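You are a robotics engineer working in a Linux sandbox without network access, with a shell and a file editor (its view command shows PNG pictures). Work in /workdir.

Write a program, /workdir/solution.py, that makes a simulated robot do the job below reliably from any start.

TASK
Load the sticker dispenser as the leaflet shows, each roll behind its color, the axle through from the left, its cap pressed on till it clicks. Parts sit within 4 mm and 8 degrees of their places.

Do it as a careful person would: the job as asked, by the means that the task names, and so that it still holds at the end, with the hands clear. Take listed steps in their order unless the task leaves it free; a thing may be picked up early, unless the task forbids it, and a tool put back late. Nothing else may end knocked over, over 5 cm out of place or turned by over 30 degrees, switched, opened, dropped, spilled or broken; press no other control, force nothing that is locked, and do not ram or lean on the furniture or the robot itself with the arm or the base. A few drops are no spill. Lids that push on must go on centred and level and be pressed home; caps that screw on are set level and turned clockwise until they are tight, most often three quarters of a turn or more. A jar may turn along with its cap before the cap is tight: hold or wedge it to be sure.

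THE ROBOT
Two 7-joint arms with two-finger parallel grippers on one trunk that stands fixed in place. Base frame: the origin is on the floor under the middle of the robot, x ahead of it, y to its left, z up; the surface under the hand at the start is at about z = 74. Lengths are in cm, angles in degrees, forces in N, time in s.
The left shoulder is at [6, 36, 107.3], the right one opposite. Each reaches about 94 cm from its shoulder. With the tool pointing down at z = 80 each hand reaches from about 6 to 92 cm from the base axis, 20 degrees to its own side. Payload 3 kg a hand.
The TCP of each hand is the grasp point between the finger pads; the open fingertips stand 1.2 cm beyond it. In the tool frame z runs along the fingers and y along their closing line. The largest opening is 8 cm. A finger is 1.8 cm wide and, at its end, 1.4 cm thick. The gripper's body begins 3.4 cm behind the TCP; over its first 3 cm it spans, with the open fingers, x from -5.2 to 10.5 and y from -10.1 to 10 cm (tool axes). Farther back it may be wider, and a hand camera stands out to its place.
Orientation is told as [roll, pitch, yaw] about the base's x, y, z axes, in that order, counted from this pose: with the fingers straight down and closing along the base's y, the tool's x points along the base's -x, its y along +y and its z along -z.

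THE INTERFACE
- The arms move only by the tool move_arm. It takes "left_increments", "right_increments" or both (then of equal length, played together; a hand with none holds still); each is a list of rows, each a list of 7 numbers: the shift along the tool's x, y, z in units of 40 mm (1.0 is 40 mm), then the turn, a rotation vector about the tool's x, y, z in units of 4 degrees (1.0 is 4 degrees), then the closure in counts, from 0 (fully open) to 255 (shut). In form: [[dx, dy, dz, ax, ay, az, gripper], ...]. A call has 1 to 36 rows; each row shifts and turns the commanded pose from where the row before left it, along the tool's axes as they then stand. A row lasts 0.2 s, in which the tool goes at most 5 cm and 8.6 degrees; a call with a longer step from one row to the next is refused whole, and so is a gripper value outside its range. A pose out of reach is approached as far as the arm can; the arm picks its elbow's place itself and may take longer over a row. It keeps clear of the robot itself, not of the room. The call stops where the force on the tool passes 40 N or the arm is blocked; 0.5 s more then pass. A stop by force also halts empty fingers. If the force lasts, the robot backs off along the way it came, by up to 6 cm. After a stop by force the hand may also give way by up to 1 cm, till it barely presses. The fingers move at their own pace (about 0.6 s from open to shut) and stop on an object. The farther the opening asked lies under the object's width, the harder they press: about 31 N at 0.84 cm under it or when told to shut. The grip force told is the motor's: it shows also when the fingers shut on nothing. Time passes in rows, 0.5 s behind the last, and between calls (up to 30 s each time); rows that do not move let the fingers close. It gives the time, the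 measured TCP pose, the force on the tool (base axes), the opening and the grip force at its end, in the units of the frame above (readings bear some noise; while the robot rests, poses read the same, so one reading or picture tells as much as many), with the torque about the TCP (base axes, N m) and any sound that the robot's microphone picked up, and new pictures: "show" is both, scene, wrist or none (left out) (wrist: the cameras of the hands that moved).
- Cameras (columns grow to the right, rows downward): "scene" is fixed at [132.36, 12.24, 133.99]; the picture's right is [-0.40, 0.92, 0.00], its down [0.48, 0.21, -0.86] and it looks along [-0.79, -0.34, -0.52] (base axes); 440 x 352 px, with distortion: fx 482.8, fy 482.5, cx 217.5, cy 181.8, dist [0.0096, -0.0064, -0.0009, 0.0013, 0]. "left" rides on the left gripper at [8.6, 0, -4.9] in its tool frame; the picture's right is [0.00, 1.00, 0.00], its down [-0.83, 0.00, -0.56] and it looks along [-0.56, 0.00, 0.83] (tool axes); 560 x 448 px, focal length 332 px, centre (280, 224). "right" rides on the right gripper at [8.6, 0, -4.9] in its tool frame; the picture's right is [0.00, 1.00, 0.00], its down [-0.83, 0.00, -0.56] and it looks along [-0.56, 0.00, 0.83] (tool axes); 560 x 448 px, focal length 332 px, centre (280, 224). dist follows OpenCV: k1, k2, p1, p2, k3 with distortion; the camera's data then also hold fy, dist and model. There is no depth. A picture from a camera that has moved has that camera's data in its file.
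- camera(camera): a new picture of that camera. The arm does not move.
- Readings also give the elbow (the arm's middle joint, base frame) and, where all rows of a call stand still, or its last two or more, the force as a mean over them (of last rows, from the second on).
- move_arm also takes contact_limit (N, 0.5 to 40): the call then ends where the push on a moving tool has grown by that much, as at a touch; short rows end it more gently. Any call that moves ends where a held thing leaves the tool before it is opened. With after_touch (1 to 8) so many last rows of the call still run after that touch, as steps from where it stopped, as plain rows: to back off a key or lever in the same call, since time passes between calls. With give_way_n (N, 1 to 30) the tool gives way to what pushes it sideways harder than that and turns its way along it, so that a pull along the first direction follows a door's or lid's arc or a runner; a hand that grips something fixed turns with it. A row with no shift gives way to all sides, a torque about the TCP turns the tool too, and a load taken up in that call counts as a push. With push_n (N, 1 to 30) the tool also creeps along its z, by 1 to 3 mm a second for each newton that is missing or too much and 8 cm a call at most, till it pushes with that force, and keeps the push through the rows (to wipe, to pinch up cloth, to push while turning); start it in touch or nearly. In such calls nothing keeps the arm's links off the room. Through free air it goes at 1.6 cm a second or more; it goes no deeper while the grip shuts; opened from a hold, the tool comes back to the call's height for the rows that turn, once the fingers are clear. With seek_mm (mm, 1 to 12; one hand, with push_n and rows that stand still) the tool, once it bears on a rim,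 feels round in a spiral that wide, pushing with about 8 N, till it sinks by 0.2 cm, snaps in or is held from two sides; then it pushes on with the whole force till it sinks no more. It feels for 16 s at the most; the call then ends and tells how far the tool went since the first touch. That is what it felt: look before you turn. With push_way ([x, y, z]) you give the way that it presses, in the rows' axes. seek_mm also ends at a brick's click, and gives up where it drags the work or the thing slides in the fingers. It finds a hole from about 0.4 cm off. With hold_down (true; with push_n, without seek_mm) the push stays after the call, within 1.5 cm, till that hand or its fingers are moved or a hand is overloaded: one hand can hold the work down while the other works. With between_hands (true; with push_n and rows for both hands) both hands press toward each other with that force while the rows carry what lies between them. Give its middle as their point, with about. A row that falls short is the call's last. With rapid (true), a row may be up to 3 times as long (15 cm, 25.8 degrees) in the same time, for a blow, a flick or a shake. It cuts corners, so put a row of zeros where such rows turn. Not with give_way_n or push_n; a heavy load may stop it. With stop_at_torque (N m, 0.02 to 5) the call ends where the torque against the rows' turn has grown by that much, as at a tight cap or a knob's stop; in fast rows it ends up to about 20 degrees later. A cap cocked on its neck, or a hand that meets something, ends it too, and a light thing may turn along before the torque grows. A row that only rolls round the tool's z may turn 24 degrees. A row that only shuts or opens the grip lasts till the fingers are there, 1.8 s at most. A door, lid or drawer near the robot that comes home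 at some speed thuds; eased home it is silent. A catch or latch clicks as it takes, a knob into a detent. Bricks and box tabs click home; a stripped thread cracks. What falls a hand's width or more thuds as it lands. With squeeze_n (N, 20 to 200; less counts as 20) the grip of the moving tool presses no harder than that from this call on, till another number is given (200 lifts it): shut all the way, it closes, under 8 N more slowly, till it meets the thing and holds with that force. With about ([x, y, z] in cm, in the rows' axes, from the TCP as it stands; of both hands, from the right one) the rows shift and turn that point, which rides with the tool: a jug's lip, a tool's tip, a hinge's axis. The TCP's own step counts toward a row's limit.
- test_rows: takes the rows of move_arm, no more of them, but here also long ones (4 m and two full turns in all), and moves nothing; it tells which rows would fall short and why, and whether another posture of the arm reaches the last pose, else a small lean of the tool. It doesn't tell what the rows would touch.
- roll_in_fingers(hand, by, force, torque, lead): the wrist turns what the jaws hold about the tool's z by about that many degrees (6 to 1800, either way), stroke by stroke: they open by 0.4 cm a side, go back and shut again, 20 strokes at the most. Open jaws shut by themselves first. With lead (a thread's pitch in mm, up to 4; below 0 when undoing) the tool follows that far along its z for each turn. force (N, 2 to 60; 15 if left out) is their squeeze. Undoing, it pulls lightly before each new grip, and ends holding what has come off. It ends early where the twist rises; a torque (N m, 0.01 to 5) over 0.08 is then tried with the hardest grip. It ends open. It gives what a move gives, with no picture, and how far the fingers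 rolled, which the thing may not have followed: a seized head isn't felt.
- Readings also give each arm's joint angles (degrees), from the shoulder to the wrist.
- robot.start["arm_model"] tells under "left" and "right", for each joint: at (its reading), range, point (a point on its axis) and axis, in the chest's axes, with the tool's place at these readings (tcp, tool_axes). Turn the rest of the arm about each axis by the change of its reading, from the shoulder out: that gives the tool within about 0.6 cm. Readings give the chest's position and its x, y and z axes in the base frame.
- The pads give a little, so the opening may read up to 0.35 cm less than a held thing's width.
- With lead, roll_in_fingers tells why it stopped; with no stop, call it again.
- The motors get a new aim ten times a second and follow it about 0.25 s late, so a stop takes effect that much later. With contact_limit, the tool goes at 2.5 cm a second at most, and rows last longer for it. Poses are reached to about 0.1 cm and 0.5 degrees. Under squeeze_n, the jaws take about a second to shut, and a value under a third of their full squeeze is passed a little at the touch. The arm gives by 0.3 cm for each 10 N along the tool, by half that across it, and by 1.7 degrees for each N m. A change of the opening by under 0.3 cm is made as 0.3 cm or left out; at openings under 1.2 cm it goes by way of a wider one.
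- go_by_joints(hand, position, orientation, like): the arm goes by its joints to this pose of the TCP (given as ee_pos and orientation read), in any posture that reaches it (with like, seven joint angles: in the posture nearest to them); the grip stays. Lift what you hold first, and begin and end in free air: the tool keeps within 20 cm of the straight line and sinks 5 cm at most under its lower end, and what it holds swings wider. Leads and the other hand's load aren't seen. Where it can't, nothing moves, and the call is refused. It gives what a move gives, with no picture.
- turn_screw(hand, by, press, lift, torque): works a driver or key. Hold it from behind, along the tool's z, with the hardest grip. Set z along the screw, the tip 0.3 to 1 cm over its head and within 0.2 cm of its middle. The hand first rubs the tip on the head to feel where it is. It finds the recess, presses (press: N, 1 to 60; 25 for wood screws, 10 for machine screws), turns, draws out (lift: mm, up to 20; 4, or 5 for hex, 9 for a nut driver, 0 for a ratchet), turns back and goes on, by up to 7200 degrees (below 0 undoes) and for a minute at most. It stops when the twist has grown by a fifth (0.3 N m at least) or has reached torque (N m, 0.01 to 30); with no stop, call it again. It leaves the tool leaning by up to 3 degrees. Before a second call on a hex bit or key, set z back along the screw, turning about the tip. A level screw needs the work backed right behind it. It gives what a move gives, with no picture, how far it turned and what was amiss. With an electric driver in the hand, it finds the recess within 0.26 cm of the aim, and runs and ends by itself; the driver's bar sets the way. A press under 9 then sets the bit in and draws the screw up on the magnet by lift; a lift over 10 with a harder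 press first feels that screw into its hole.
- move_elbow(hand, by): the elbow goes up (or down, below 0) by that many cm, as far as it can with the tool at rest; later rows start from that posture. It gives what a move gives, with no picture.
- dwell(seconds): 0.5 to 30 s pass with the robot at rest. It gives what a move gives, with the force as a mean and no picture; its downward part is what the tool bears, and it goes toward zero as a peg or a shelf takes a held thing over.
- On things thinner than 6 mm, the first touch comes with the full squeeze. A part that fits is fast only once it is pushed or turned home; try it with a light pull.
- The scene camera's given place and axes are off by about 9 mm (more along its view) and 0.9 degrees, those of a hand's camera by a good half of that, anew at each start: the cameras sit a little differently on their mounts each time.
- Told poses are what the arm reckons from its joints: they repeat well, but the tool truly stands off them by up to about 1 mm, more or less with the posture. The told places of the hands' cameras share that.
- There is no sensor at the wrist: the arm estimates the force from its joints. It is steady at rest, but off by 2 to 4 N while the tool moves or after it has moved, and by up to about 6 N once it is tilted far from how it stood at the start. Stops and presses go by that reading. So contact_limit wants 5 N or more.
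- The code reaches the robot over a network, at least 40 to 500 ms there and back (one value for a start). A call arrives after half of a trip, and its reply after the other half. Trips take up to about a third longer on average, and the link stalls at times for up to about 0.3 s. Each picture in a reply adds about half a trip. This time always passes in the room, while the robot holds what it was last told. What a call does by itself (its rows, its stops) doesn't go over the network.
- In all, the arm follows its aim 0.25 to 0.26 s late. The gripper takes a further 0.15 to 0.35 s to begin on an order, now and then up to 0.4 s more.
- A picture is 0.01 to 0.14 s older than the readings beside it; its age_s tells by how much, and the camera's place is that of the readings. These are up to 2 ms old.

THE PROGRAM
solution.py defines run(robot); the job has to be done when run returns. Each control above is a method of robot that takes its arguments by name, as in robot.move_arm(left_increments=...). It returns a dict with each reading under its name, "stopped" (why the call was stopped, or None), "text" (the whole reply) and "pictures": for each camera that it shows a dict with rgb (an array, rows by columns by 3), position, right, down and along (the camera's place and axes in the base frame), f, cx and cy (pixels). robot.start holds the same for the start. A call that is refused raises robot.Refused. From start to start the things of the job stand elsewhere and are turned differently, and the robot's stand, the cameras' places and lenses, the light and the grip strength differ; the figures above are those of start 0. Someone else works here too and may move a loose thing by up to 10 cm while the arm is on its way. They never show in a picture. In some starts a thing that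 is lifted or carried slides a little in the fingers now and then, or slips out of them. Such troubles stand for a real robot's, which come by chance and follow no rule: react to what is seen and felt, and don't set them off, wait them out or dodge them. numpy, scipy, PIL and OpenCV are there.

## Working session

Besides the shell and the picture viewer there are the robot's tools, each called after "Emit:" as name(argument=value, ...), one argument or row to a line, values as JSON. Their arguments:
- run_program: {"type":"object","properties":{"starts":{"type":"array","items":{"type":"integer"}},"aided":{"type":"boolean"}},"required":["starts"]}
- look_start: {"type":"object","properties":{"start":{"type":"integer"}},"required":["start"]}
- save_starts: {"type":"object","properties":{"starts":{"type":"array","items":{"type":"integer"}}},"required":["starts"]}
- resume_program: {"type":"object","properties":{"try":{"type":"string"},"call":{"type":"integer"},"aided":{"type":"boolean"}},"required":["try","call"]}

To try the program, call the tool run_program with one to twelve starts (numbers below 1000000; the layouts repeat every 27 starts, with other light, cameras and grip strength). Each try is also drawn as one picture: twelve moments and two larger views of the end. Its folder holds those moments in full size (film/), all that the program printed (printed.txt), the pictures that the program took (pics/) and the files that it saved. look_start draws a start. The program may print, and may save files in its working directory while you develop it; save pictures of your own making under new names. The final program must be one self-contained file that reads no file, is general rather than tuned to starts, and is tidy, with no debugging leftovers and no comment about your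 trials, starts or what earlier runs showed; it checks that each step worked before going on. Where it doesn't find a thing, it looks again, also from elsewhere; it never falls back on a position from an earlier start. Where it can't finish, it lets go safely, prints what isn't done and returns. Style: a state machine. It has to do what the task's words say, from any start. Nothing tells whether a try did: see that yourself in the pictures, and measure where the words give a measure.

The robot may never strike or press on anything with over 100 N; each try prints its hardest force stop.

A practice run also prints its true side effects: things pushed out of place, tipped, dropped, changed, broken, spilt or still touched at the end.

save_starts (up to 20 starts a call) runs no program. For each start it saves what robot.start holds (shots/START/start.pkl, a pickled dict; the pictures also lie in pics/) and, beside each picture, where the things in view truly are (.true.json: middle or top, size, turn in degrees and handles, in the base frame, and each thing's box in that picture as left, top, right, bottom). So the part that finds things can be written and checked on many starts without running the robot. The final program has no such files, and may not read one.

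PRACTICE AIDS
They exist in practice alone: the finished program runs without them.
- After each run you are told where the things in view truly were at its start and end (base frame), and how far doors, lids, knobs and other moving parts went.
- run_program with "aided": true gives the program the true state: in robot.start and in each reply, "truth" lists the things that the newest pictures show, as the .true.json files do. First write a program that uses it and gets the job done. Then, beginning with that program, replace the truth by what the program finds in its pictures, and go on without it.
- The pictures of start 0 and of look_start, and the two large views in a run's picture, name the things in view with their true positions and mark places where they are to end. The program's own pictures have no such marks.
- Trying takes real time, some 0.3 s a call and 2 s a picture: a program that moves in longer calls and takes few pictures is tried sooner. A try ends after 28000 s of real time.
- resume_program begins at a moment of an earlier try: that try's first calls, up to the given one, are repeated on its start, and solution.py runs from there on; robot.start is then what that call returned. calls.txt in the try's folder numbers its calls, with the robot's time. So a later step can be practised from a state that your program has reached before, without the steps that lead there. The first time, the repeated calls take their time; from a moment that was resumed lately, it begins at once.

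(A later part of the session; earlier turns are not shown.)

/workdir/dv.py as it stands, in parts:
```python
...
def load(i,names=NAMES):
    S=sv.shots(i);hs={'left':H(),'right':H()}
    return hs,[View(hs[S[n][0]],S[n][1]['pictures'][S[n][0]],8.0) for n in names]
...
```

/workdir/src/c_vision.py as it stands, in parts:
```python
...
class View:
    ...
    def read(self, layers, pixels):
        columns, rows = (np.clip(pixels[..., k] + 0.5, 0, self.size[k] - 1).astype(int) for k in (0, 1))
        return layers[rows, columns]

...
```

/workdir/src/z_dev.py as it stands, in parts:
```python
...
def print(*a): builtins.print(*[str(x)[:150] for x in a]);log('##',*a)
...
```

```bash
cd /workdir && cat src/g_job.py; cat lg.sh fn.sh ed.py par.sh
```

```text
# For each hand: where its camera stands, the point of the table that it looks at, and its yaw.
OUTLOOKS = {"right": [((44, -20, 117), (47, -19), 0), ((60, -17, 116), (76, -17), 0), ((58, -22, 114), (60, 2), 80)],
            "left": [((44, 6, 117), (48, 2), -10), ((58, 12, 116), (75, 6), -20), ((52, 4, 115), (58, -26), -75)]}
# Where a part is tried when it catches: two offsets across its way, and the angle by which its leading end is raised.
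NUDGES = [(reach * np.cos(angle), reach * np.sin(angle), 0) for reach, first in ((0.14, 0), (0.28, 0.5))
          for angle in (np.array([0, 2, 1, 3]) + first) * np.pi / 2]
DROOPS = [(0, 0, angle) for angle in (2, 4, -2, 6, 8, -4)] + [(0, aside, angle) for angle in (0, 3) for aside in span(0.3)]
PATIENCE = 12
PRESS = 32

State = enum.Enum("State", "SURVEY PLAN APPROACH GRASP CARRY BACK_UP INSERT PRESS RELEASE VERIFY "
                           "RECOVER PUT_BACK DRAG SEARCH SCAN STAND_CLEAR END")


class Job:
    """The state machine. Each state's method does one step, checks it, and returns the next state."""

    def __init__(self, robot):
        self.robot, self.bench = robot, Bench()
        self.hands = [Hand(robot, "right", pointing(42, -28, 130)), Hand(robot, "left", pointing(42, 30, 130))]
        self.planner = Planner(self.bench, self.hands)
        self.views, self.lost = [], {}
        self.choice = self.site = None
        self.surveyed, self.clicked, self.setbacks = False, False, 0

    def run(self):
        state = State.SURVEY
        while state is not State.END and self.setbacks < 2 * PATIENCE:
            if self.setbacks >= PATIENCE and state in (State.SURVEY, State.PLAN, State.SCAN):
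                state = State.STAND_CLEAR
            try:
                state = getattr(self, state.name.lower())()
            except (Setback, self.robot.Refused) as setback:
                print(f"Setback in {state.name}: {setback}")
                self.setbacks += 1
                state = State.RECOVER
        missing = [part.name for part in self.bench.parts if not part.seated]
        print("Not in place: " + ", ".join(missing) if missing else "The dispenser is loaded.")

    # Moving about and looking.

    def travel(self, hand, goal):
        if within(hand.aim, goal, 3, 15):
            return hand.slide(goal)
        for route in self.planner.routes(hand, goal):
            with contextlib.suppress(self.robot.Refused):
                for stop in route:
                    hand.swing(*stop)
                return
        hand.feel(raised(hand.aim, 5))
        raise Setback(f"there is no free way for the {hand.side} arm")

    def park(self, hand):
        if apart(hand.aim, hand.park)[0] > 1:
            self.travel(hand, hand.park)

    def get_clear(self):
        """Takes both hands out from among the things."""
        helper = self.planner.other(self.choice.hand)
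        try:
            helper.withdraw()
            self.park(helper)
        finally:
            self.choice.hand.withdraw()

    def look_from(self, hand, pose):
        self.park(self.planner.other(hand))
        self.travel(hand, pose)
        if hand.opening < 8:
            hand.grip(8)
        return hand.look()

    def look_round(self):
        """Pictures of the whole bench, each time from a little elsewhere."""
        aside = turn(Z, 100 * self.setbacks)[:3, 0] * 5 * (self.setbacks > 0)
        return [self.look_from(hand, outlook(eye + aside, (*target, self.bench.level) + 2 * aside, yaw))
                for hand in self.hands for eye, target, yaw in OUTLOOKS[hand.side]]

    def tick_off(self, part):
        self.bench.seat(part)
        self.setbacks = 0

    def lose(self, thing, pose):
        self.lost[thing], thing.pose = pose, None

    def sight(self, thing, view):
        if not self.bench.track(thing, view):
            self.lose(thing, thing.pose)
            raise Setback(f"the {thing.name} is not where it should be")

    def holding(self):
        gap, width = self.choice.hand.gap, self.choice.grasp.width
        return abs(gap - width) < min(0.5, 0.7 * width)

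    def check_grip(self):
        if not self.holding():
            raise Setback(f"the {self.choice.part.name} is not in the fingers")

    def let_go(self, opening):
        part, hand = self.choice.part, self.choice.hand
        hand.grip(opening)
        hand.load, part.hand, part.pose = None, None, hand.pose @ part.pose

    def tool_poses(self):
        """The way of the tool for the part as it lies in the fingers."""
        choice = self.choice
        return choice.site @ choice.placing.way @ choice.placing.seat @ inverse(choice.part.pose)

    def lead_in(self, start, end, leeway):
        """Leads the part from start to end, feeling about where it catches. Tells whether it got there."""
        hand = self.choice.hand
        along, length = unit(where(end) - where(start)), apart(start, end)[0]
        across = np.array([np.cross(along, end[:3, 1]), end[:3, 1]])
        hand.trail.append(start)
        for *aside, angle in [(0, 0, 0)] + (DROOPS if self.choice.placing is self.bench.axle.fitting else NUDGES):
            def nudged(pose):
                return shift(*where(pose) + aside @ across) @ turn(np.cross(along, Z), angle) @ attitude(pose)

            hand.settle(nudged(start))
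            missing = hand.feel(nudged(end))
            self.check_grip()
            if missing < leeway:
                return True
            start = shift(*-min(missing + 0.8, length) * along) @ end
            hand.slide(nudged(start), 0.5)
        return False

    # The states.

    def survey(self):
        bench = self.bench
        for hand in self.hands:
            hand.slide(raised(hand.aim, max(1, 108 - where(hand.aim)[2])))
        self.views += self.look_round()
        for hand in self.hands:
            if not calibrate_on_fingers(hand, [view for view in self.views if view.hand is hand]):
                raise Setback(f"the {hand.side} camera does not show the fingers")
        bench.clear()
        for thing in bench.things:
            if thing is bench.axle:
                bench.lay_out(self.views)
            if not bench.find(thing, self.views):
                raise Setback(f"the {thing.name} is not to be seen")
            if thing is bench.frame:
                calibrate(bench, self.views, (10, 8, 6, 4, 3, 2, 2))
            if thing is bench.axle:
                bench.add_cradle()
        calibrate(bench, self.views, (3, 2, 2, 1.5))
        self.surveyed, self.setbacks = True, 0
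        return State.PLAN

    def due(self):
        """The part whose turn it is."""
        bench = self.bench
        if not bench.parts[0].seated and (self.site is None or not within(self.site, bench.frame.pose, 1.5, 6)):
            return bench.frame
        return next((part for part in bench.parts if not part.seated), None)

    def plan(self):
        bench, planner = self.bench, self.planner
        if self.due() is bench.frame:
            self.site = planner.site()
            if self.site is None:
                return State.DRAG
        part = self.due()
        if part is None:
            return State.STAND_CLEAR
        site = self.site if part is bench.frame else bench.frame.pose
        self.choice = planner.choose(part, part.fitting, site[None])
        if not self.choice and part is bench.plates[0]:
            part.pose, bench.plates[1].pose = bench.plates[1].pose, part.pose
            self.choice = planner.choose(part, part.fitting, site[None])
        if not self.choice:
            self.choice, self.setbacks = planner.turning(part), self.setbacks + 1
        return State.APPROACH if self.choice else State.DRAG

    def approach(self):
        choice = self.choice
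        view = self.look_from(choice.hand, lookout(choice.hand, raised(choice.pick, HOVER)))
        self.sight(choice.part, view)
        return State.PLAN if self.bench.is_reversed(choice.part, [view]) else State.GRASP

    def grasp(self):
        choice = self.choice
        part, hand, grasp, pick = choice.part, choice.hand, choice.grasp, choice.pick
        threaded = choice.placing.backing and part.is_at(self.bench.way_in(part))
        self.travel(hand, raised(pick, HOVER))
        hand.grip(grasp.opening)
        hand.trail = [raised(pick, LIFT)]
        low = where(pick)[2] - fingertips(np.degrees(np.arccos(-pick[2, 2] * 0.9999))) < self.bench.level + 0.18
        hand.advance(raised(pick, 0.5 * low))
        hand.settle(raised(pick, 0.5 * low))
        if low:
            hand.feel(raised(pick, -1), 0.15)
        hand.grip(0)
        choice.origin, hand.load, part.hand, part.pose = pick @ inverse(grasp.pose), part, hand, inverse(grasp.pose)
        self.check_grip()
        if threaded:
            hand.trail = list(self.tool_poses()[:-1])
        hand.withdraw()
        self.check_grip()
        return State.CARRY

    def carry(self):
        choice, bench = self.choice, self.bench
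        if self.assembling():
            self.travel(choice.hand, lookout(choice.hand, self.tool_poses()[0]))
            self.check_grip()
            view = choice.hand.look()
            bench.regauge(choice.part, view)
            self.sight(bench.frame, view)
            choice.site = bench.frame.pose
        self.travel(choice.hand, self.tool_poses()[0])
        self.check_grip()
        return State.BACK_UP if choice.placing.backing else State.INSERT

    def assembling(self):
        return self.choice.placing is self.choice.part.fitting and self.choice.part is not self.bench.frame

    def back_up(self):
        hand, backing = self.choice.hand, self.choice.placing.backing
        helper = self.planner.other(hand)
        above, behind, against = self.choice.site @ backing.ways[self.choice.backing]
        hand.slide(self.tool_poses()[-3])
        helper.grip(backing.opening)
        self.travel(helper, above)
        helper.advance(behind)
        helper.advance(against, 0.5)
        return State.INSERT

    def insert(self):
        part, hand, bench = self.choice.part, self.choice.hand, self.bench
        *_, start, end = self.tool_poses()
        pressed = self.choice.placing is bench.cap.fitting
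        if pressed:
            end = shift(*0.2 * self.choice.site[:3, 0]) @ end
        hand.advance(start)
        hand.sounds.clear()
        if not self.lead_in(start, end, 0.3 if self.assembling() else 0.9):
            raise Setback(f"the {part.name} does not go in")
        if self.choice.placing is bench.bar.fitting:
            before = part.pose
            bench.regauge(part, hand.look())
            if not within(before, part.pose, 0.5, 4):
                raise Setback("the guide bar has caught on its pins")
        return State.PRESS if pressed else State.RELEASE

    def press(self):
        """Squeezes the cap onto the axle between the two hands, harder and harder till it clicks."""
        hand, onward = self.choice.hand, self.choice.site[:3, 0]
        helper = self.planner.other(hand)

        def close_in(by, helper_by):
            move(self.robot, {hand: shift(*-by * onward) @ hand.aim, helper: shift(*helper_by * onward) @ helper.aim}, 1)

        for _ in range(20):
            close_in(0.12, 0.12)
            if hand.sounds or max(np.linalg.norm([hand.force, helper.force], axis=1)) > PRESS:
                break
        close_in(-0.2, -0.5)
        self.check_grip()
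        self.clicked = bool(hand.sounds)
        if not self.clicked:
            raise Setback("the cap does not click")
        return State.RELEASE

    def release(self):
        hand = self.choice.hand
        self.let_go(self.choice.placing.play)
        self.choice.part.pose = self.choice.site @ self.choice.placing.seat
        hand.trail = [raised(hand.aim, HOVER)]
        self.get_clear()
        return State.VERIFY

    def verify(self):
        part, hand, bench = self.choice.part, self.choice.hand, self.bench
        if not any(self.choice.placing is placing for placing in (part.fitting, *part.turnings)):
            self.lose(part, part.pose)
            return State.SEARCH
        view = self.look_from(hand, lookout(hand, hand.aim))
        if not self.assembling():
            self.sight(part, view)
            return State.PLAN
        self.sight(bench.frame, view)
        if not bench.sits(part, view):
            raise Setback(f"the {part.name} is not to be seen in its place")
        self.tick_off(part)
        return State.PLAN

    def recover(self):
        """Gets the hands out into free air, and decides how to go on."""
        if not self.choice:
            for hand in self.hands:
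                hand.withdraw()
            return State.SEARCH if self.surveyed else State.SURVEY
        part, hand = self.choice.part, self.choice.hand
        hand.grip(hand.opening)
        if hand.load and not self.holding():
            if hand.gap > 0.2 and apart(hand.pose @ part.pose, self.choice.origin)[0] > 1:
                hand.feel(raised(hand.aim, self.bench.level + 2 - where(hand.aim)[2]))
            self.let_go(self.choice.grasp.opening if hand.gap > 0.2 else 0)
            self.lose(part, part.pose)
            hand.trail = [raised(hand.aim, max(1, self.bench.level + 16 - where(hand.aim)[2]))]
        elif not hand.load and part.pose is not None:
            self.lose(part, part.pose)
        self.get_clear()
        if not hand.load:
            return State.SEARCH
        self.choice.tries += 1
        return State.PUT_BACK if self.lost or self.choice.tries > 1 else State.CARRY

    def put_back(self):
        choice, hand = self.choice, self.choice.hand
        end = choice.origin @ inverse(choice.part.pose)
        self.travel(hand, raised(end, LIFT))
        if not self.lead_in(raised(end, LIFT), end, 0.9):
            hand.feel(end)
        self.let_go(choice.grasp.opening)
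        self.lose(choice.part, choice.part.pose)
        hand.withdraw()
        return State.SEARCH

    def drag(self):
        """Puts the fingertips on a part that cannot be taken where it lies, and draws it out into the open."""
        part, self.choice = self.due(), None
        dragging = self.planner.dragging(part)
        if not dragging:
            self.lose(part, part.pose)
            raise Setback(f"there is no way to take the {part.name}")
        hand, start, end = dragging
        self.park(self.planner.other(hand))
        self.travel(hand, raised(start, HOVER))
        self.lose(part, part.pose)
        hand.grip(0)
        hand.advance(raised(start, -1.5), np.inf)
        hand.slide(shift(*where(end) - where(start)) @ hand.aim, 0.3, push_n=8, push_way=(-start[2, :3]).tolist())
        hand.trail = [raised(hand.aim, HOVER)]
        hand.withdraw()
        return State.SEARCH

    def search(self):
        """Looks from several sides at the place where a lost part is thought to be."""
        if not self.lost:
            return State.PLAN
        bench, part = self.bench, min(self.lost, key=self.bench.in_order.index)
        spot = where(self.lost[part])
        views = [self.look_from(hand, pose) for hand, pose in self.planner.vantages(spot)]
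        if len(views) < 3:
            views += self.look_round()
        if bench.locate(part, views, self.lost[part], bench.ground(0.6, spot, 16)) < BEYOND_DOUBT:
            part.pose = None
            return State.SCAN
        del self.lost[part]
        if np.linalg.norm((where(part.pose) - spot)[:2]) > 11:
            self.lose(part, part.pose)
            self.setbacks += 1
        elif part is not bench.frame and part.is_at(bench.way_in(part)[-1:]) and (self.clicked or part is not bench.cap):
            self.tick_off(part)
        return State.SEARCH

    def scan(self):
        """Looks over the whole bench for where to search next."""
        part = min(self.lost, key=self.bench.in_order.index)
        self.setbacks += 1
        self.bench.locate(part, self.look_round(), self.lost[part], self.bench.ground(0.6))
        self.lose(part, part.pose)
        return State.SEARCH

    def stand_clear(self):
        for hand in self.hands:
            hand.withdraw()
        if any(hand.load for hand in self.hands):
            self.put_back()
        for hand in self.hands:
            self.park(hand)
        return State.END


def run(robot):
    Job(robot).run()
for d in runs/$(echo $1 | sed 's/_\([0-9]\)/_start\1/')*/; do echo "== $d"; grep -E "${3:-##|PLANNED|REFUSED|snap|LOCATE|DRAG|limit}" $d/log.txt | sed -E 's/ ?\((left|right) hand\)//; s/ \[[^][]*\[[^][]*\]\]//; s/\(the readings.*//; s/; the commanded.*//; s/Setback in //; s/  */ /g' | cut -c1-${2:-150}; done
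f () 
{ 
    sh lg.sh $1 140 "${3:-##|PLANNED|LOCATE|DRAG|limit}" | sed -n "/PLANNED $2/,\$p" | awk '/^LOCATE/{n++; if(n>3)next} !/^LOCATE/{n=0} {print}'
}
def sub(f,a,b,n=1):
    f='src/'+f+'.py';s=open(f).read();assert s.count(a)>=1,(f,a);open(f,'w').write(s.replace(a,b) if n==0 else s.replace(a,b,n))
def cut(f,a,z,b):
    f='src/'+f+'.py';s=open(f).read();i=s.index(a);j=s.index(z,i+1) if z else len(s);open(f,'w').write(s[:i]+b+s[j:])
export OMP_NUM_THREADS=1; f=$1; shift; timeout 570 python $f 0 "$@" > /tmp/o1 2>&1 & timeout 570 python $f 1 "$@" > /tmp/o2 2>&1; wait; cat /tmp/o1 /tmp/o2 | sort -s -k1,1V
```

```bash
cd /workdir && cp -r src old/src_ctx8 && cat > mk.sh <<'EOF'
cd /workdir
cat src/a_geom.py src/b_shapes.py src/c_vision.py src/d_bench.py src/e_plan.py src/f_hand.py src/g_job.py > solution.py
if [ "$1" = final ]; then sed -i '/self\.dbg/d; /self\.cost = /d' solution.py; else cat src/z_dev.py >> solution.py; fi
python -c "import ast;ast.parse(open('solution.py').read())"
EOF
sh mk.sh final; awk 'length>120{print FILENAME": "FNR": "length}' src/[a-g]*.py; wc solution.py; python -m pyflakes solution.py 2>&1 | head
```

```text
src/e_plan.py: 219: 123
src/g_job.py: 9: 123
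src/g_job.py: 256: 121
src/g_job.py: 359: 121
 1813 10453 89242 solution.py
python3.13: No module named pyflakes
```

Emit:
run_program(
  starts=[300,301,302,303,304,305,306,307],
)

```text
start 300: the program ran to its end; ended at 529 s after 350 calls; force stops 0; side effects: none; picture: runs/032_start300/film.png
truly, at the start (base frame, cm): dispenser frame middle [63.8, -25.5, 77.0], turned -168.0 degrees; green sticker roll middle [30.8, -18.8, 77.7], turned -38.0 degrees; yellow sticker roll middle [42.8, -19.5, 77.7], turned -39.0 degrees; red sticker roll middle [36.8, -19.1, 77.7], turned -37.0 degrees; spacer plate middle [76.4, -13.6, 78.3], turned 176.0 degrees; spacer plate middle [72.0, -13.3, 78.3], turned 176.0 degrees; dispenser axle middle [59.2, -11.9, 76.3], turned -94.0 degrees; guide bar middle [65.0, -0.4, 74.7], turned 153.0 degrees; axle cap middle [39.4, -12.6, 75.0], turned 100.0 degrees; leaflet middle [55.7, -46.6, 87.3], turned 177.0 degrees
truly, at the end (base frame, cm): dispenser frame middle [55.0, -21.8, 77.0], turned 165.0 degrees; green sticker roll middle [58.5, -24.3, 78.3], turned 75.0 degrees; yellow sticker roll middle [54.6, -23.2, 78.3], turned -105.0 degrees; red sticker roll middle [50.6, -22.1, 78.3], turned -105.0 degrees; spacer plate middle [52.7, -22.7, 78.9], turned 164.0 degrees; spacer plate middle [56.6, -23.7, 78.9], turned 165.0 degrees; dispenser axle middle [54.8, -23.2, 78.3], turned -105.0 degrees; guide bar middle [56.0, -18.6, 77.3], turned 165.0 degrees; axle cap middle [47.8, -21.3, 78.3], turned 75.0 degrees
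Setback in GRASP: stopped in row 5 (right hand): the held thing left the tool; the commanded pose is now the measured one
The dispenser is loaded.

start 301: the program ran to its end; ended at 648 s after 406 calls; force stops 0; side effects: none; picture: runs/032_start301/film.png
truly, at the start (base frame, cm): dispenser frame middle [55.5, -35.4, 77.0], turned -19.0 degrees; green sticker roll middle [32.1, -25.9, 77.7], turned -41.0 degrees; yellow sticker roll middle [44.0, -27.3, 77.7], turned -42.0 degrees; red sticker roll middle [38.0, -26.6, 77.7], turned -40.0 degrees; spacer plate middle [77.9, -23.2, 78.3], turned 173.0 degrees; spacer plate middle [73.5, -22.7, 78.3], turned 173.0 degrees; dispenser axle middle [60.8, -20.6, 76.3], turned -97.0 degrees; guide bar middle [76.1, -39.8, 74.7], turned -14.0 degrees; axle cap middle [55.2, -10.9, 75.0], turned 111.0 degrees; leaflet middle [51.2, -54.1, 87.3], turned 175.0 degrees
truly, at the end (base frame, cm): dispenser frame middle [46.0, -12.1, 77.0], turned 90.0 degrees; green sticker roll middle [44.6, -16.1, 78.3], turned -180.0 degrees; yellow sticker roll middle [44.6, -12.2, 78.3], turned -180.0 degrees; red sticker roll middle [44.6, -8.1, 78.3], turned -180.0 degrees; spacer plate middle [44.7, -10.1, 78.9], turned 90.0 degrees; spacer plate middle [44.6, -14.1, 78.9], turned 90.0 degrees; dispenser axle middle [44.6, -12.3, 78.3], turned -180.0 degrees; guide bar middle [49.4, -12.1, 77.3], turned 90.0 degrees; axle cap middle [44.6, -5.0, 78.3], turned 0.0 degrees
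Setback in CARRY: stopped (right hand): the held thing left the tool; the commanded pose is now the measured one
Setback in INSERT: stopped in row 6 (right hand): the held thing left the tool; the commanded pose is now the measured one
The dispenser is loaded.

start 302: the program ran to its end; ended at 439 s after 286 calls; force stops 0; side effects: none; picture: runs/032_start302/film.png
truly, at the start (base frame, cm): dispenser frame middle [62.1, -21.3, 77.0], turned -113.0 degrees; green sticker roll middle [38.9, -15.6, 77.7], turned -38.0 degrees; yellow sticker roll middle [50.9, -16.4, 77.7], turned -38.0 degrees; red sticker roll middle [44.9, -16.0, 77.7], turned -37.0 degrees; spacer plate middle [84.5, -10.4, 78.3], turned 177.0 degrees; spacer plate middle [80.1, -10.1, 78.3], turned 177.0 degrees; dispenser axle middle [67.3, -8.7, 76.3], turned -93.0 degrees; guide bar middle [60.3, 1.3, 74.7], turned -128.0 degrees; axle cap middle [53.2, -7.7, 75.0], turned 167.0 degrees; leaflet middle [68.5, -45.2, 87.3], turned 176.0 degrees
truly, at the end (base frame, cm): dispenser frame middle [44.0, 0.0, 77.0], turned 90.0 degrees; green sticker roll middle [42.6, -3.8, 78.3], turned 180.0 degrees; yellow sticker roll middle [42.6, 0.0, 78.3], turned 180.0 degrees; red sticker roll middle [42.6, 3.9, 78.4], turned 180.0 degrees; spacer plate middle [42.6, 2.0, 78.9], turned 90.0 degrees; spacer plate middle [42.6, -2.0, 78.9], turned 90.0 degrees; dispenser axle middle [42.6, -0.1, 78.3], turned 180.0 degrees; guide bar middle [47.3, 0.0, 77.3], turned -90.0 degrees; axle cap middle [42.6, 7.2, 78.3], turned 0.0 degrees
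The dispenser is loaded.

start 303: the program ran to its end; ended at 479 s after 305 calls; force stops 0; side effects: none; picture: runs/032_start303/film.png
truly, at the start (base frame, cm): dispenser frame middle [63.1, -24.6, 77.0], turned 26.0 degrees; green sticker roll middle [32.5, -22.4, 77.7], turned -29.0 degrees; yellow sticker roll middle [44.5, -21.3, 77.7], turned -30.0 degrees; red sticker roll middle [38.5, -21.8, 77.7], turned -28.0 degrees; spacer plate middle [76.8, -10.2, 78.3], turned -175.0 degrees; spacer plate middle [72.3, -10.6, 78.3], turned -175.0 degrees; dispenser axle middle [59.5, -11.2, 76.3], turned -85.0 degrees; guide bar middle [66.4, 1.5, 74.7], turned 6.0 degrees; axle cap middle [52.2, -0.7, 75.0], turned 92.0 degrees; leaflet middle [62.6, -45.9, 87.3], turned -177.0 degrees
truly, at the end (base frame, cm): dispenser frame middle [42.1, -7.0, 77.0], turned -90.0 degrees; green sticker roll middle [43.6, -2.8, 78.3], turned 0.0 degrees; yellow sticker roll middle [43.6, -7.0, 78.3], turned 0.0 degrees; red sticker roll middle [43.5, -11.1, 78.3], turned 0.0 degrees; spacer plate middle [43.5, -9.0, 78.9], turned -90.0 degrees; spacer plate middle [43.5, -5.0, 78.9], turned 90.0 degrees; dispenser axle middle [43.5, -6.9, 78.3], turned 0.0 degrees; guide bar middle [38.7, -7.0, 77.3], turned -90.0 degrees; axle cap middle [43.5, -14.2, 78.3], turned 180.0 degrees
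The dispenser is loaded.

start 304: the program ran to its end; ended at 634 s after 373 calls; force stops 0; side effects: none; picture: runs/032_start304/film.png
truly, at the start (base frame, cm): dispenser frame middle [55.1, -23.3, 77.0], turned 175.0 degrees; green sticker roll middle [29.9, -17.8, 77.7], turned -38.0 degrees; yellow sticker roll middle [41.9, -18.5, 77.7], turned -39.0 degrees; red sticker roll middle [35.9, -18.1, 77.7], turned -37.0 degrees; spacer plate middle [75.6, -12.6, 78.3], turned 176.0 degrees; spacer plate middle [71.1, -12.3, 78.3], turned 176.0 degrees; dispenser axle middle [58.4, -10.9, 76.3], turned -94.0 degrees; guide bar middle [49.1, -1.6, 74.7], turned -40.0 degrees; axle cap middle [46.7, -9.2, 75.0], turned 62.0 degrees; leaflet middle [46.8, -42.9, 87.3], turned 169.0 degrees
truly, at the end (base frame, cm): dispenser frame middle [54.0, -22.0, 77.0], turned 165.0 degrees; green sticker roll middle [57.6, -24.4, 78.4], turned -105.0 degrees; yellow sticker roll middle [53.4, -23.3, 78.3], turned -105.0 degrees; red sticker roll middle [49.8, -22.3, 78.3], turned 75.0 degrees; spacer plate middle [51.7, -22.8, 78.9], turned 165.0 degrees; spacer plate middle [55.6, -23.8, 78.9], turned 165.0 degrees; dispenser axle middle [53.8, -23.4, 78.3], turned -105.0 degrees; guide bar middle [54.8, -18.7, 77.3], turned -15.0 degrees; axle cap middle [46.7, -21.5, 78.3], turned -105.0 degrees
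Setback in GRASP: stopped in row 5 (left hand): the held thing left the tool; the commanded pose is now the measured one
Setback in GRASP: stopped in row 4 (right hand): the held thing left the tool; the commanded pose is now the measured one
Setback in GRASP: stopped in row 5 (left hand): the held thing left the tool; the commanded pose is now the measured one
The dispenser is loaded.

start 305: the program ran to its end; ended at 495 s after 284 calls; force stops 0; side effects: none; picture: runs/032_start305/film.png
truly, at the start (base frame, cm): dispenser frame middle [56.7, -16.8, 77.0], turned -92.0 degrees; green sticker roll middle [32.2, -15.5, 77.7], turned -31.0 degrees; yellow sticker roll middle [44.2, -14.6, 77.7], turned -31.0 degrees; red sticker roll middle [38.2, -15.0, 77.7], turned -29.0 degrees; spacer plate middle [76.7, -4.2, 78.3], turned -176.0 degrees; spacer plate middle [72.3, -4.5, 78.3], turned -176.0 degrees; dispenser axle middle [59.4, -4.8, 76.3], turned -86.0 degrees; guide bar middle [48.8, 4.0, 74.7], turned 172.0 degrees; axle cap middle [36.0, -2.1, 75.0], turned -59.0 degrees; leaflet middle [61.7, -39.5, 87.3], turned -178.0 degrees
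truly, at the end (base frame, cm): dispenser frame middle [58.8, -18.2, 77.0], turned -15.0 degrees; green sticker roll middle [55.2, -15.8, 78.4], turned -105.0 degrees; yellow sticker roll middle [59.0, -16.8, 78.3], turned 75.0 degrees; red sticker roll middle [63.1, -18.0, 78.3], turned -105.0 degrees; spacer plate middle [61.1, -17.4, 78.9], turned 164.0 degrees; spacer plate middle [57.2, -16.3, 78.9], turned 165.0 degrees; dispenser axle middle [59.0, -16.8, 78.3], turned 75.0 degrees; guide bar middle [57.9, -21.5, 77.3], turned -16.0 degrees; axle cap middle [66.0, -18.8, 78.3], turned 75.0 degrees
The dispenser is loaded.

start 306: the program ran to its end; ended at 431 s after 288 calls; force stops 0; side effects: none; picture: runs/032_start306/film.png
truly, at the start (base frame, cm): dispenser frame middle [75.2, -26.0, 77.0], turned -92.0 degrees; green sticker roll middle [33.3, -21.4, 77.7], turned -34.0 degrees; yellow sticker roll middle [45.3, -21.1, 77.7], turned -34.0 degrees; red sticker roll middle [39.3, -21.2, 77.7], turned -33.0 degrees; spacer plate middle [78.4, -12.5, 78.3], turned -179.0 degrees; spacer plate middle [73.9, -12.6, 78.3], turned -179.0 degrees; dispenser axle middle [61.1, -12.2, 76.3], turned -89.0 degrees; guide bar middle [87.1, -8.5, 74.7], turned -19.0 degrees; axle cap middle [46.4, -12.7, 75.0], turned -44.0 degrees; leaflet middle [64.8, -46.9, 87.3], turned -179.0 degrees
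truly, at the end (base frame, cm): dispenser frame middle [38.0, -6.1, 77.0], turned -90.0 degrees; green sticker roll middle [39.5, -2.0, 78.4], turned 0.0 degrees; yellow sticker roll middle [39.4, -6.2, 78.4], turned 0.0 degrees; red sticker roll middle [39.4, -10.1, 78.4], turned 0.0 degrees; spacer plate middle [39.5, -4.1, 78.9], turned -90.0 degrees; spacer plate middle [39.4, -8.1, 78.9], turned -90.0 degrees; dispenser axle middle [39.4, -5.9, 78.3], turned 0.0 degrees; guide bar middle [34.7, -6.1, 77.3], turned -90.0 degrees; axle cap middle [39.4, -13.2, 78.3], turned 0.0 degrees
The dispenser is loaded.

start 307: the program ran to its end; ended at 432 s after 306 calls; force stops 0; side effects: none; picture: runs/032_start307/film.png
truly, at the start (base frame, cm): dispenser frame middle [65.1, -11.0, 77.0], turned 101.0 degrees; green sticker roll middle [33.6, -11.3, 77.7], turned -30.0 degrees; yellow sticker roll middle [45.6, -10.2, 77.7], turned -30.0 degrees; red sticker roll middle [39.6, -10.7, 77.7], turned -29.0 degrees; spacer plate middle [78.0, 0.8, 78.3], turned -175.0 degrees; spacer plate middle [73.5, 0.4, 78.3], turned -175.0 degrees; dispenser axle middle [60.7, -0.2, 76.3], turned -85.0 degrees; guide bar middle [46.2, 9.4, 74.7], turned -40.0 degrees; axle cap middle [39.0, 1.3, 75.0], turned 88.0 degrees; leaflet middle [62.8, -33.1, 87.3], turned -173.0 degrees
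truly, at the end (base frame, cm): dispenser frame middle [60.2, -12.0, 77.0], turned -15.0 degrees; green sticker roll middle [56.9, -9.7, 78.3], turned -105.0 degrees; yellow sticker roll middle [60.6, -10.7, 78.4], turned 75.0 degrees; red sticker roll middle [64.4, -11.7, 78.3], turned -105.0 degrees; spacer plate middle [62.5, -11.2, 78.9], turned 165.0 degrees; spacer plate middle [58.7, -10.1, 78.9], turned 165.0 degrees; dispenser axle middle [60.4, -10.6, 78.3], turned 75.0 degrees; guide bar middle [59.3, -15.2, 77.3], turned -15.0 degrees; axle cap middle [67.5, -12.6, 78.3], turned -105.0 degrees
The dispenser is loaded.
```

View /workdir/runs/032_start301/film.png

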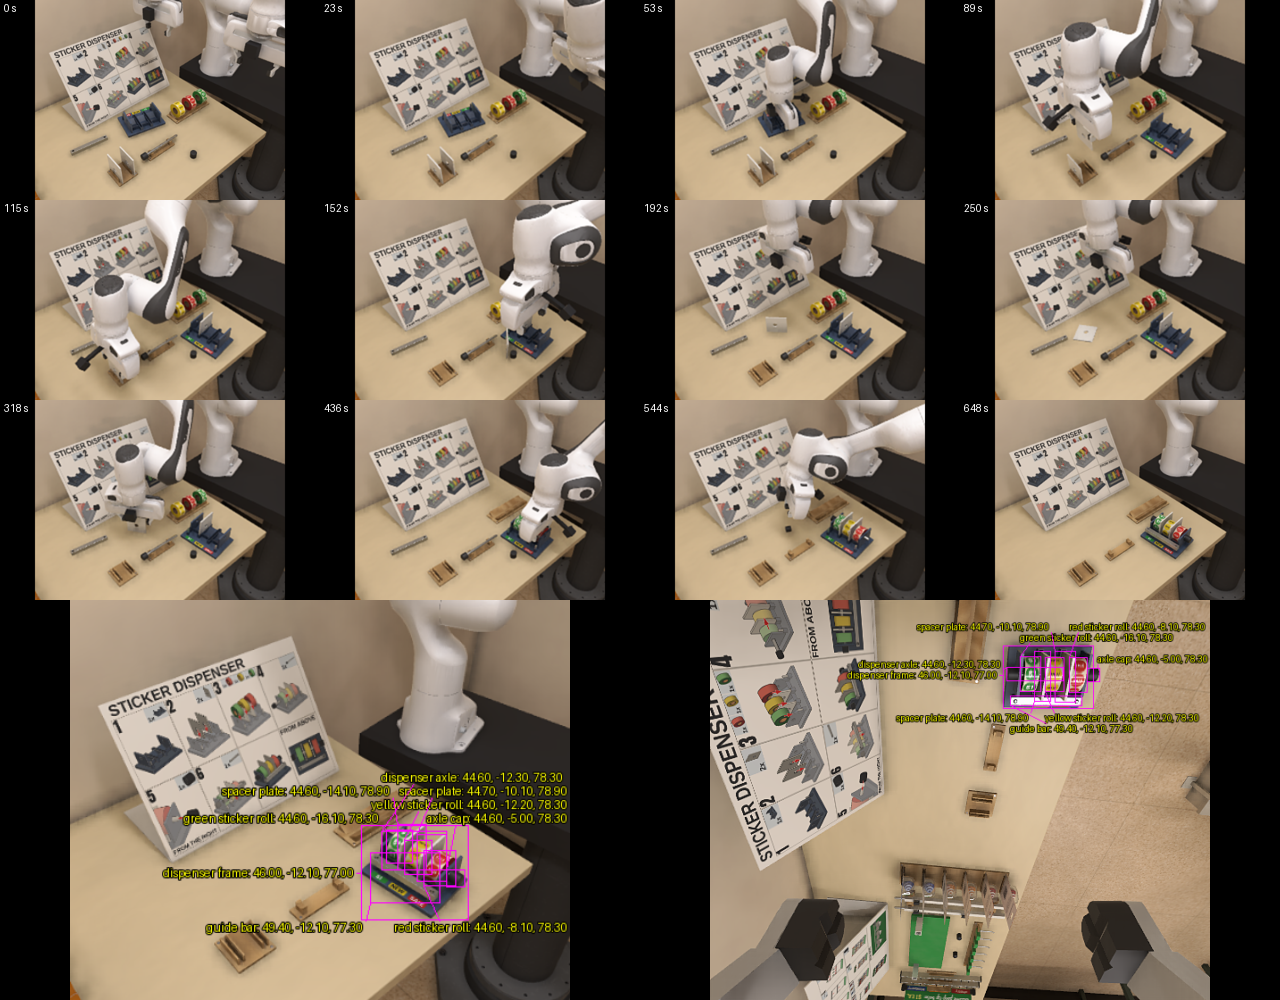

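```bash
cd /workdir; ls runs/032_start301 runs/032_start301/film v | head -80; ls runs/032_start301/pics | wc -l
```

```text
runs/032_start301:
calls.txt
film
film.png
pics
printed.txt
solution.py

runs/032_start301/film:
00_0s.png
01_23s.png
02_53s.png
03_89s.png
04_115s.png
05_152s.png
06_192s.png
07_250s.png
08_318s.png
09_436s.png
10_544s.png
11_648s.png

v:
a.png
all.png
b.png
c.png
cal_100.pkl
cal_101.pkl
cal_102.pkl
cal_103.pkl
cal_104.pkl
cal_105.pkl
cal_106.pkl
cal_107.pkl
cal_108.pkl
cal_109.pkl
cal_110.pkl
cal_111.pkl
cal_112.pkl
cal_113.pkl
cal_114.pkl
cal_115.pkl
cal_116.pkl
cal_117.pkl
cal_118.pkl
cal_119.pkl
cal_120.pkl
cal_121.pkl
cal_122.pkl
cal_123.pkl
cal_124.pkl
cal_125.pkl
cal_126.pkl
d.png
g.pkl
lay.png
o1
o2
scene0.png
scene1.png
scene2.png
sv_130.pkl
sv_131.pkl
sv_132.pkl
sv_133.pkl
sv_140.pkl
sv_141.pkl
sv_142.pkl
sv_143.pkl
sv_144.pkl
sv_145.pkl
sv_146.pkl
sv_147.pkl
sv_148.pkl
sv_149.pkl
sv_150.pkl
sv_151.pkl
sv_152.pkl
sv_153.pkl
110
```

```bash
cd /workdir && cat > t33.py <<'EOF'
import pickle,glob,sys,numpy as np
np.set_printoptions(suppress=True,precision=2,linewidth=200)
def rel(T):
    f=[t for t in T if 'frame' in t['name']]
    if not f: return None
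    f=f[0];a=np.radians(f['yaw']);R=np.array([[np.cos(a),np.sin(a),0],[-np.sin(a),np.cos(a),0],[0,0,1]])
    return {t['name']+str(i if 'plate' in t['name'] else ''):R@(np.array(t['centre'])-f['centre']) for i,t in enumerate(T)}
for d in sorted(sum((glob.glob('runs/%s*'%r) for r in sys.argv[1:]),[])):
    try: R=pickle.load(open(d+'/rec.pkl','rb'))
    except Exception: continue
    out=[]
    for who in ('red roll','axle','guide bar'):
        rs=[r for r in R if r['name']==who and r['state']=='verify']
        if not rs: continue
        r=rel(rs[-1]['views'][0]['truth'])
        if r: out.append(np.array([r[k+' sticker roll'][0]-x if k+' sticker roll' in r else np.nan for k,x in (('green',-4.04),('yellow',0),('red',4.04))]))
    if r: print(d[5:],*out,'axle',r.get('dispenser axle'),'cap',r.get('axle cap'),'bar',r.get('guide bar'))
print(R[-1]['views'][0]['truth'][0])
EOF
python t33.py 025 024 030 031
```

```text
025_start149 [ 0.04 -0.17 -0.16] [ 0.04 -0.17 -0.16] [ 0.04 -0.17 -0.16] axle [-0.14  1.31  1.3 ] cap [7.21 1.31 1.3 ] bar [ 0.08 -3.39  0.3 ]
025_start150 [0.04 0.15 0.16] [0.04 0.15 0.16] [-0.06  0.15  0.06] axle [-0.17  1.4   1.3 ] cap [7.11 1.28 1.3 ] bar [-0.02 -3.42  0.3 ]
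025_start151 [0.13 0.02 0.04] [0.13 0.02 0.04] [ 0.04 -0.05 -0.06] axle [-0.17  1.4   1.3 ] cap [7.11 1.28 1.3 ] bar [-0.02 -3.42  0.3 ]
025_start152 [ 0.03  0.16 -0.03] [ 0.09  0.08 -0.02] [ 0.    0.04 -0.1 ] axle [-0.18  1.49  1.3 ] cap [7.08 1.46 1.3 ] bar [ 0.02 -3.36  0.3 ]
025_start153 [ 0.04 -0.1  -0.14] [ 0.04 -0.1  -0.14] [ 0.04 -0.2  -0.14] axle [-0.1  1.4  1.3] cap [7.2 1.4 1.3] bar [ 0.1 -3.4  0.3]
025_start154 [ 0.04 -0.    0.16] [0.14 0.1  0.26] [0.14 0.1  0.26] axle [-0.1  1.4  1.3] cap [7.2 1.4 1.3] bar [ 0.  -3.4  0.3]
025_start155 [ 0.04  0.   -0.04] [ 0.01  0.08 -0.16] axle [-0.12  1.4   1.3 ] cap [7.18 1.33 1.3 ] bar [-0.04 -3.4   0.3 ]
025_start156 [-0.06 -0.05 -0.06] [-0.06 -0.05 -0.06] [-0.06  0.05 -0.06] axle [-0.17  1.4   1.3 ] cap [7.08 1.38 1.3 ] bar [-0.02 -3.42  0.3 ]
025_start157 [ 0.09 -0.02 -0.23] [ 0.09 -0.02 -0.23] [ 0.09  0.07 -0.23] axle [-0.12  1.48  1.3 ] cap [7.11 1.41 1.3 ] bar [-0.08 -3.39  0.3 ]
025_start158 [ 0.13  0.24 -0.06] [ 0.04  0.15 -0.16] [ 0.13  0.15 -0.16] axle [-0.17  1.4   1.3 ] cap [7.21 1.31 1.3 ] bar [ 0.08 -3.39  0.3 ]
025_start159 [ 0.06  0.15 -0.28] [ 0.06  0.15 -0.28] [ 0.06  0.15 -0.28] axle [-0.27  1.38  1.3 ] cap [7.08 1.38 1.3 ] bar [ 0.08 -3.39  0.3 ]
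025_start160 [ 0.04 -0.    0.06] [ 0.04 -0.    0.06] [ 0.04 -0.    0.06] axle [-0.2  1.4  1.3] cap [7.1 1.4 1.3] bar [ 0.  -3.4  0.3]
030_start171 axle [-0.2  1.4  1.3] cap [7.1 1.4 1.3] bar [ 0.  -3.4  0.3]
030_start172 [ 0.06 -0.07  0.13] axle [-2.57 11.53 -0.7 ] cap [-23.92   7.36  -2.  ] bar [-19.06  17.05  -2.3 ]
030_start173 axle [-2.57 11.53 -0.7 ] cap [-23.92   7.36  -2.  ] bar [-19.06  17.05  -2.3 ]
030_start174 axle [-2.57 11.53 -0.7 ] cap [-23.92   7.36  -2.  ] bar [-19.06  17.05  -2.3 ]
030_start175 [-0.06  0.05 -0.06] axle [-1.23 14.27 -0.7 ] cap [-10.9   22.13  -2.  ] bar [ 8.81 27.41 -2.3 ]
030_start176 axle [-1.23 14.27 -0.7 ] cap [-10.9   22.13  -2.  ] bar [ 8.81 27.41 -2.3 ]
031_start177 [0.06 0.05 0.04] [0.06 0.05 0.04] [-0.03  0.05  0.04] axle [-0.17  1.4   1.3 ] cap [7.08 1.38 1.3 ] bar [-16.41  15.27   3.6 ]
031_start178 [-0.06  0.15 -0.06] [-0.06  0.15 -0.06] axle [-0.27  1.38  1.3 ] cap [-12.54  20.14  -2.  ] bar [-3.11 24.74 -2.3 ]
031_start179 [-0.06  0.14 -0.01] [-0.06  0.14 -0.08] [-0.06  0.14 -0.08] axle [-0.14  1.41  1.3 ] cap [7.14 1.34 1.3 ] bar [ 0.   -3.39  0.3 ]
031_start180 [ 0.04  0.1  -0.04] [0.09 0.25 0.21] [0.09 0.25 0.21] axle [-0.15  1.4   1.3 ] cap [7.15 1.45 1.3 ] bar [ 0.12 -3.4   0.3 ]
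031_start182 [ 0.06 -0.08  0.08] axle [ -7.83 -13.17  -0.7 ] cap [-1.17 -9.48 -2.  ] bar [  3.17 -18.86  -2.3 ]
{'name': 'dispenser frame', 'centre': [45.6, -0.6, 76.9], 'size': [15.0, 11.0, 6.0], 'yaw': 85.0, 'tilt': 1, 'foot_top_z': [73.7, 80.1]}
```

```bash
cd /workdir && sed -i "s/^DROPS=.*/DROPS={};STOP=None/" src/z_dev.py && sh mk.sh && . ./fn.sh; f 031_177 guide "##|PLANNED|LOCATE|DRAG|HELD|TRACK" | cut -c1-150 | head -50; cat t28.py; cat rc.py
```

```text
PLANNED guide bar right 0 [46.3 -5.53 75.95] -> [ 54.06 -21.95 73.99] -15 0s
TRACK 49 appr guide bar 0.50 moved [-0.03 -0.02 -0. ] [-0. -0. -0.1] err [ 0.04 -0.02 -0. ] yaw 0.5 tilt 0.0/0 
## DROP guide bar 0 [46.32 -5.56 81.88]
## CARRY: dropped
LOCATE 50 guide bar 4 0.65 err [ 0.13 0. -0.07] yaw 0.6 tilt 0.0/0 [46.13 -5.47 74.7 ]
PLANNED guide bar left turn[1] 0 [45.91 -0.68 75.55] -> [42. -3. 74.] 90 1s
TRACK 51 appr guide bar 0.35 moved [-0.17 -0. -0.11] [0. 0.1 0. ] err [-0.04 -0. -0.17] yaw 0.7 tilt 0.0/0 
TRACK 52 veri guide bar 0.25 moved [-0. -0.25 0.11] [-3.6 -0. 0. ] err [-0. -0.06 0.11] yaw -15.5 tilt 90.0/90 
PLANNED guide bar left 5 [42.33 -1.86 84.6 ] -> [ 54.06 -21.95 73.99] -15 0s
TRACK 53 appr guide bar 0.30 moved [-0. 0.22 -0.1 ] [ 3.5 -0. 0. ] err [-0. 0.16 -0.01] yaw -44.1 tilt 90.0/90 
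HELD 54 carr guide bar 0.28 err [ 0.04 0.16 -0.17] yaw 0.2 tilt 0.1/90
## SLID guide bar 0.79 1 err [-0.73 0.16 -0.37] yaw -0.3 tilt -1.0/90 PRIOR err [ 0.04 0.16 -0.17] yaw 0.2 tilt 0.1/90
TRACK 55 carr frame 0.23 moved [-0.11 0.06 -0. ] [-0. -0. 0.1] err [-0.17 0.1 -0.01] yaw 0.0 tilt -0.0/0 
## INSERT: the left hand met something on its way
HELD 56 carr guide bar 0.28 err [-0.71 0.2 -0.32] yaw 0.1 tilt 0.1/90
TRACK 57 carr frame 0.35 moved [ 0.02 0. -0. ] [-0. -0. 0.] err [-0.15 0.1 -0.01] yaw 0.1 tilt -0.0/0 
## INSERT: the left hand met something on its way
LOCATE 58 guide bar 4 0.29 err [-0. 0.02 0.05] yaw 1.1 tilt 90.0/90 [41.85 -2.58 80.6 ]
LOCATE 59 guide bar 6 0.31 err [ -3.74 15.26 -26.22] yaw 0.6 tilt 5.0/90 [ 38.84 -32.67 76.06]
LOCATE 60 guide bar 4 0.17 err [-17.44 19.68 -10.27] yaw -15.1 tilt -0.0/90 [ 53.19 -27.8 74.7 ]
## Not in place: guide bar
from rc import *
R=[r for run in ('023','025') for r in recs(run) if 'slack' in r and tuple(r['slack'])==IN_FINGERS and sys.argv[2] in r['name']][int(sys.argv[1])::2]
rng=np.random.default_rng(0);out=[]
for r in R[:int(os.environ.get('N',22))]:
    B,t,V=restore(r);p0=t.pose;e0=err(t,V)[0];q=t.pose;B.regauge(t,V[0]);s=t.pose is not q;o='%s %.2f e0 %.2f'%(r['id'],t.mark,np.hypot(*e0[::2]));
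    if s: o+=' SLID e %.2f a%.0f'%(np.hypot(*err(t,V)[0][::2]),apart(p0,t.pose)[1])
    p1=t.pose;o+=' |'
    for k in range(3):
        d=rng.uniform(-1,1,3)*(.8,.8,12);t.pose=shift(d[0],0,d[1])@turn(Y,d[2])@p1;q=t.pose;q=t.pose;B.regauge(t,V[0]);s=t.pose is not q;o+=' %s%.2f/%.0f'%('' if s else '!',*apart(p1,t.pose))
    print(o,flush=True)
from dv import *
import glob,sys,os
def recs(run):
    out=[]
    for f in sorted(glob.glob(f'runs/{run}*/rec.pkl')):
        R=pickle.load(open(f,'rb'))
        for k,r in enumerate(R): r['dir']=os.path.dirname(f);r['id']=r['dir'][5:].replace('_start','_')+':%d'%k
        out+=R
    return out
def restore(r):
    B=Bench();B.level=r['level'];B.holders,B.bounds,B.margins=(Solids(**d) for d in r['solids']);hs={}
    for s,(m,c) in r['hands'].items(): h=hs[s]=H();h.mount.pose=m;h.table_colour=c;h.side=s
    for t,(p,side,seated) in zip(B.things,r['things']):
        t.pose=t.home=p;t.seated=seated
        if seated: B.seat(t)
        if side: t.hand=hs[side];hs[side].load=t
    if len(B.margins.rods)==3:
        m=B.margins+B.bounds[[1]];m.poses[:,2,3]=B.level+.6-40;m.halves[:,2]=40;B.margins=m+block(span(22),(0,20),(-76,.6)).at(B.leaflet.pose)
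    V=[View(hs[v['side']],dict(v['pic'],rgb=cv2.imread(r['dir']+'/p%d.png'%v['n'])[...,::-1]),v['gap']) for v in r['views']]
    for v,w in zip(V,r['views']): v.truth=w['truth']
    return B,next(t for t in B.things if t.name==r['name']),V
WORD={'frame':'frame','left plate':'plate','right plate':'plate','axle':'dispenser axle','cap':'cap','guide bar':'bar','leaflet':'leaflet',**{c+' roll':c for c in BAYS}}
def err(t,V):
    T=[x for v in V for x in v.truth if WORD[t.name] in x['name']]
    if t.pose is None or not T: return np.full(3,np.nan),np.nan,np.nan,np.nan
    P=t.placed(V[0])@shift(0,0,3*(t.name=='frame'));x=min(T,key=lambda x:np.linalg.norm(x['centre']-where(P)))
    return P[:3,:3].T@(where(P)-x['centre']),(heading(P)-x['yaw']+45)%90-45,np.degrees(np.arcsin(np.clip(P[2,0],-1,1))),x['tilt']
def show(r,sc=1,crop=False,pose=None,k=0,pad=14):
    B,t,V=restore(r);t.pose=r['result'] if pose is None else pose;v=V[k]
    if t.pose is None: return (255*v.rgb[::-1,::-1,::-1]**.7).astype(np.uint8)
    im=draw(v,[(t.shape,t.placed(v),B.solids(t))],sc=sc,crop=crop,pad=pad);cv2.putText(im,'%s %.2f'%(r['id'],r['mark']),(4,14),0,.45,(255,255,0),1);return im
if __name__=='__main__':
    ims=[]
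    for a in sys.argv[1:]:
        run,ks=a.split(':');R=recs(run.replace('_','_start'))
        for k in ks.split(','): r=R[int(k)];ims+=[show(r,k=j) for j in range(min(int(os.environ.get('NV',1)),len(r['views'])))]
    sheet([cv2.resize(i,(420,336),interpolation=cv2.INTER_AREA) for i in ims],4,'v/a.png')
```

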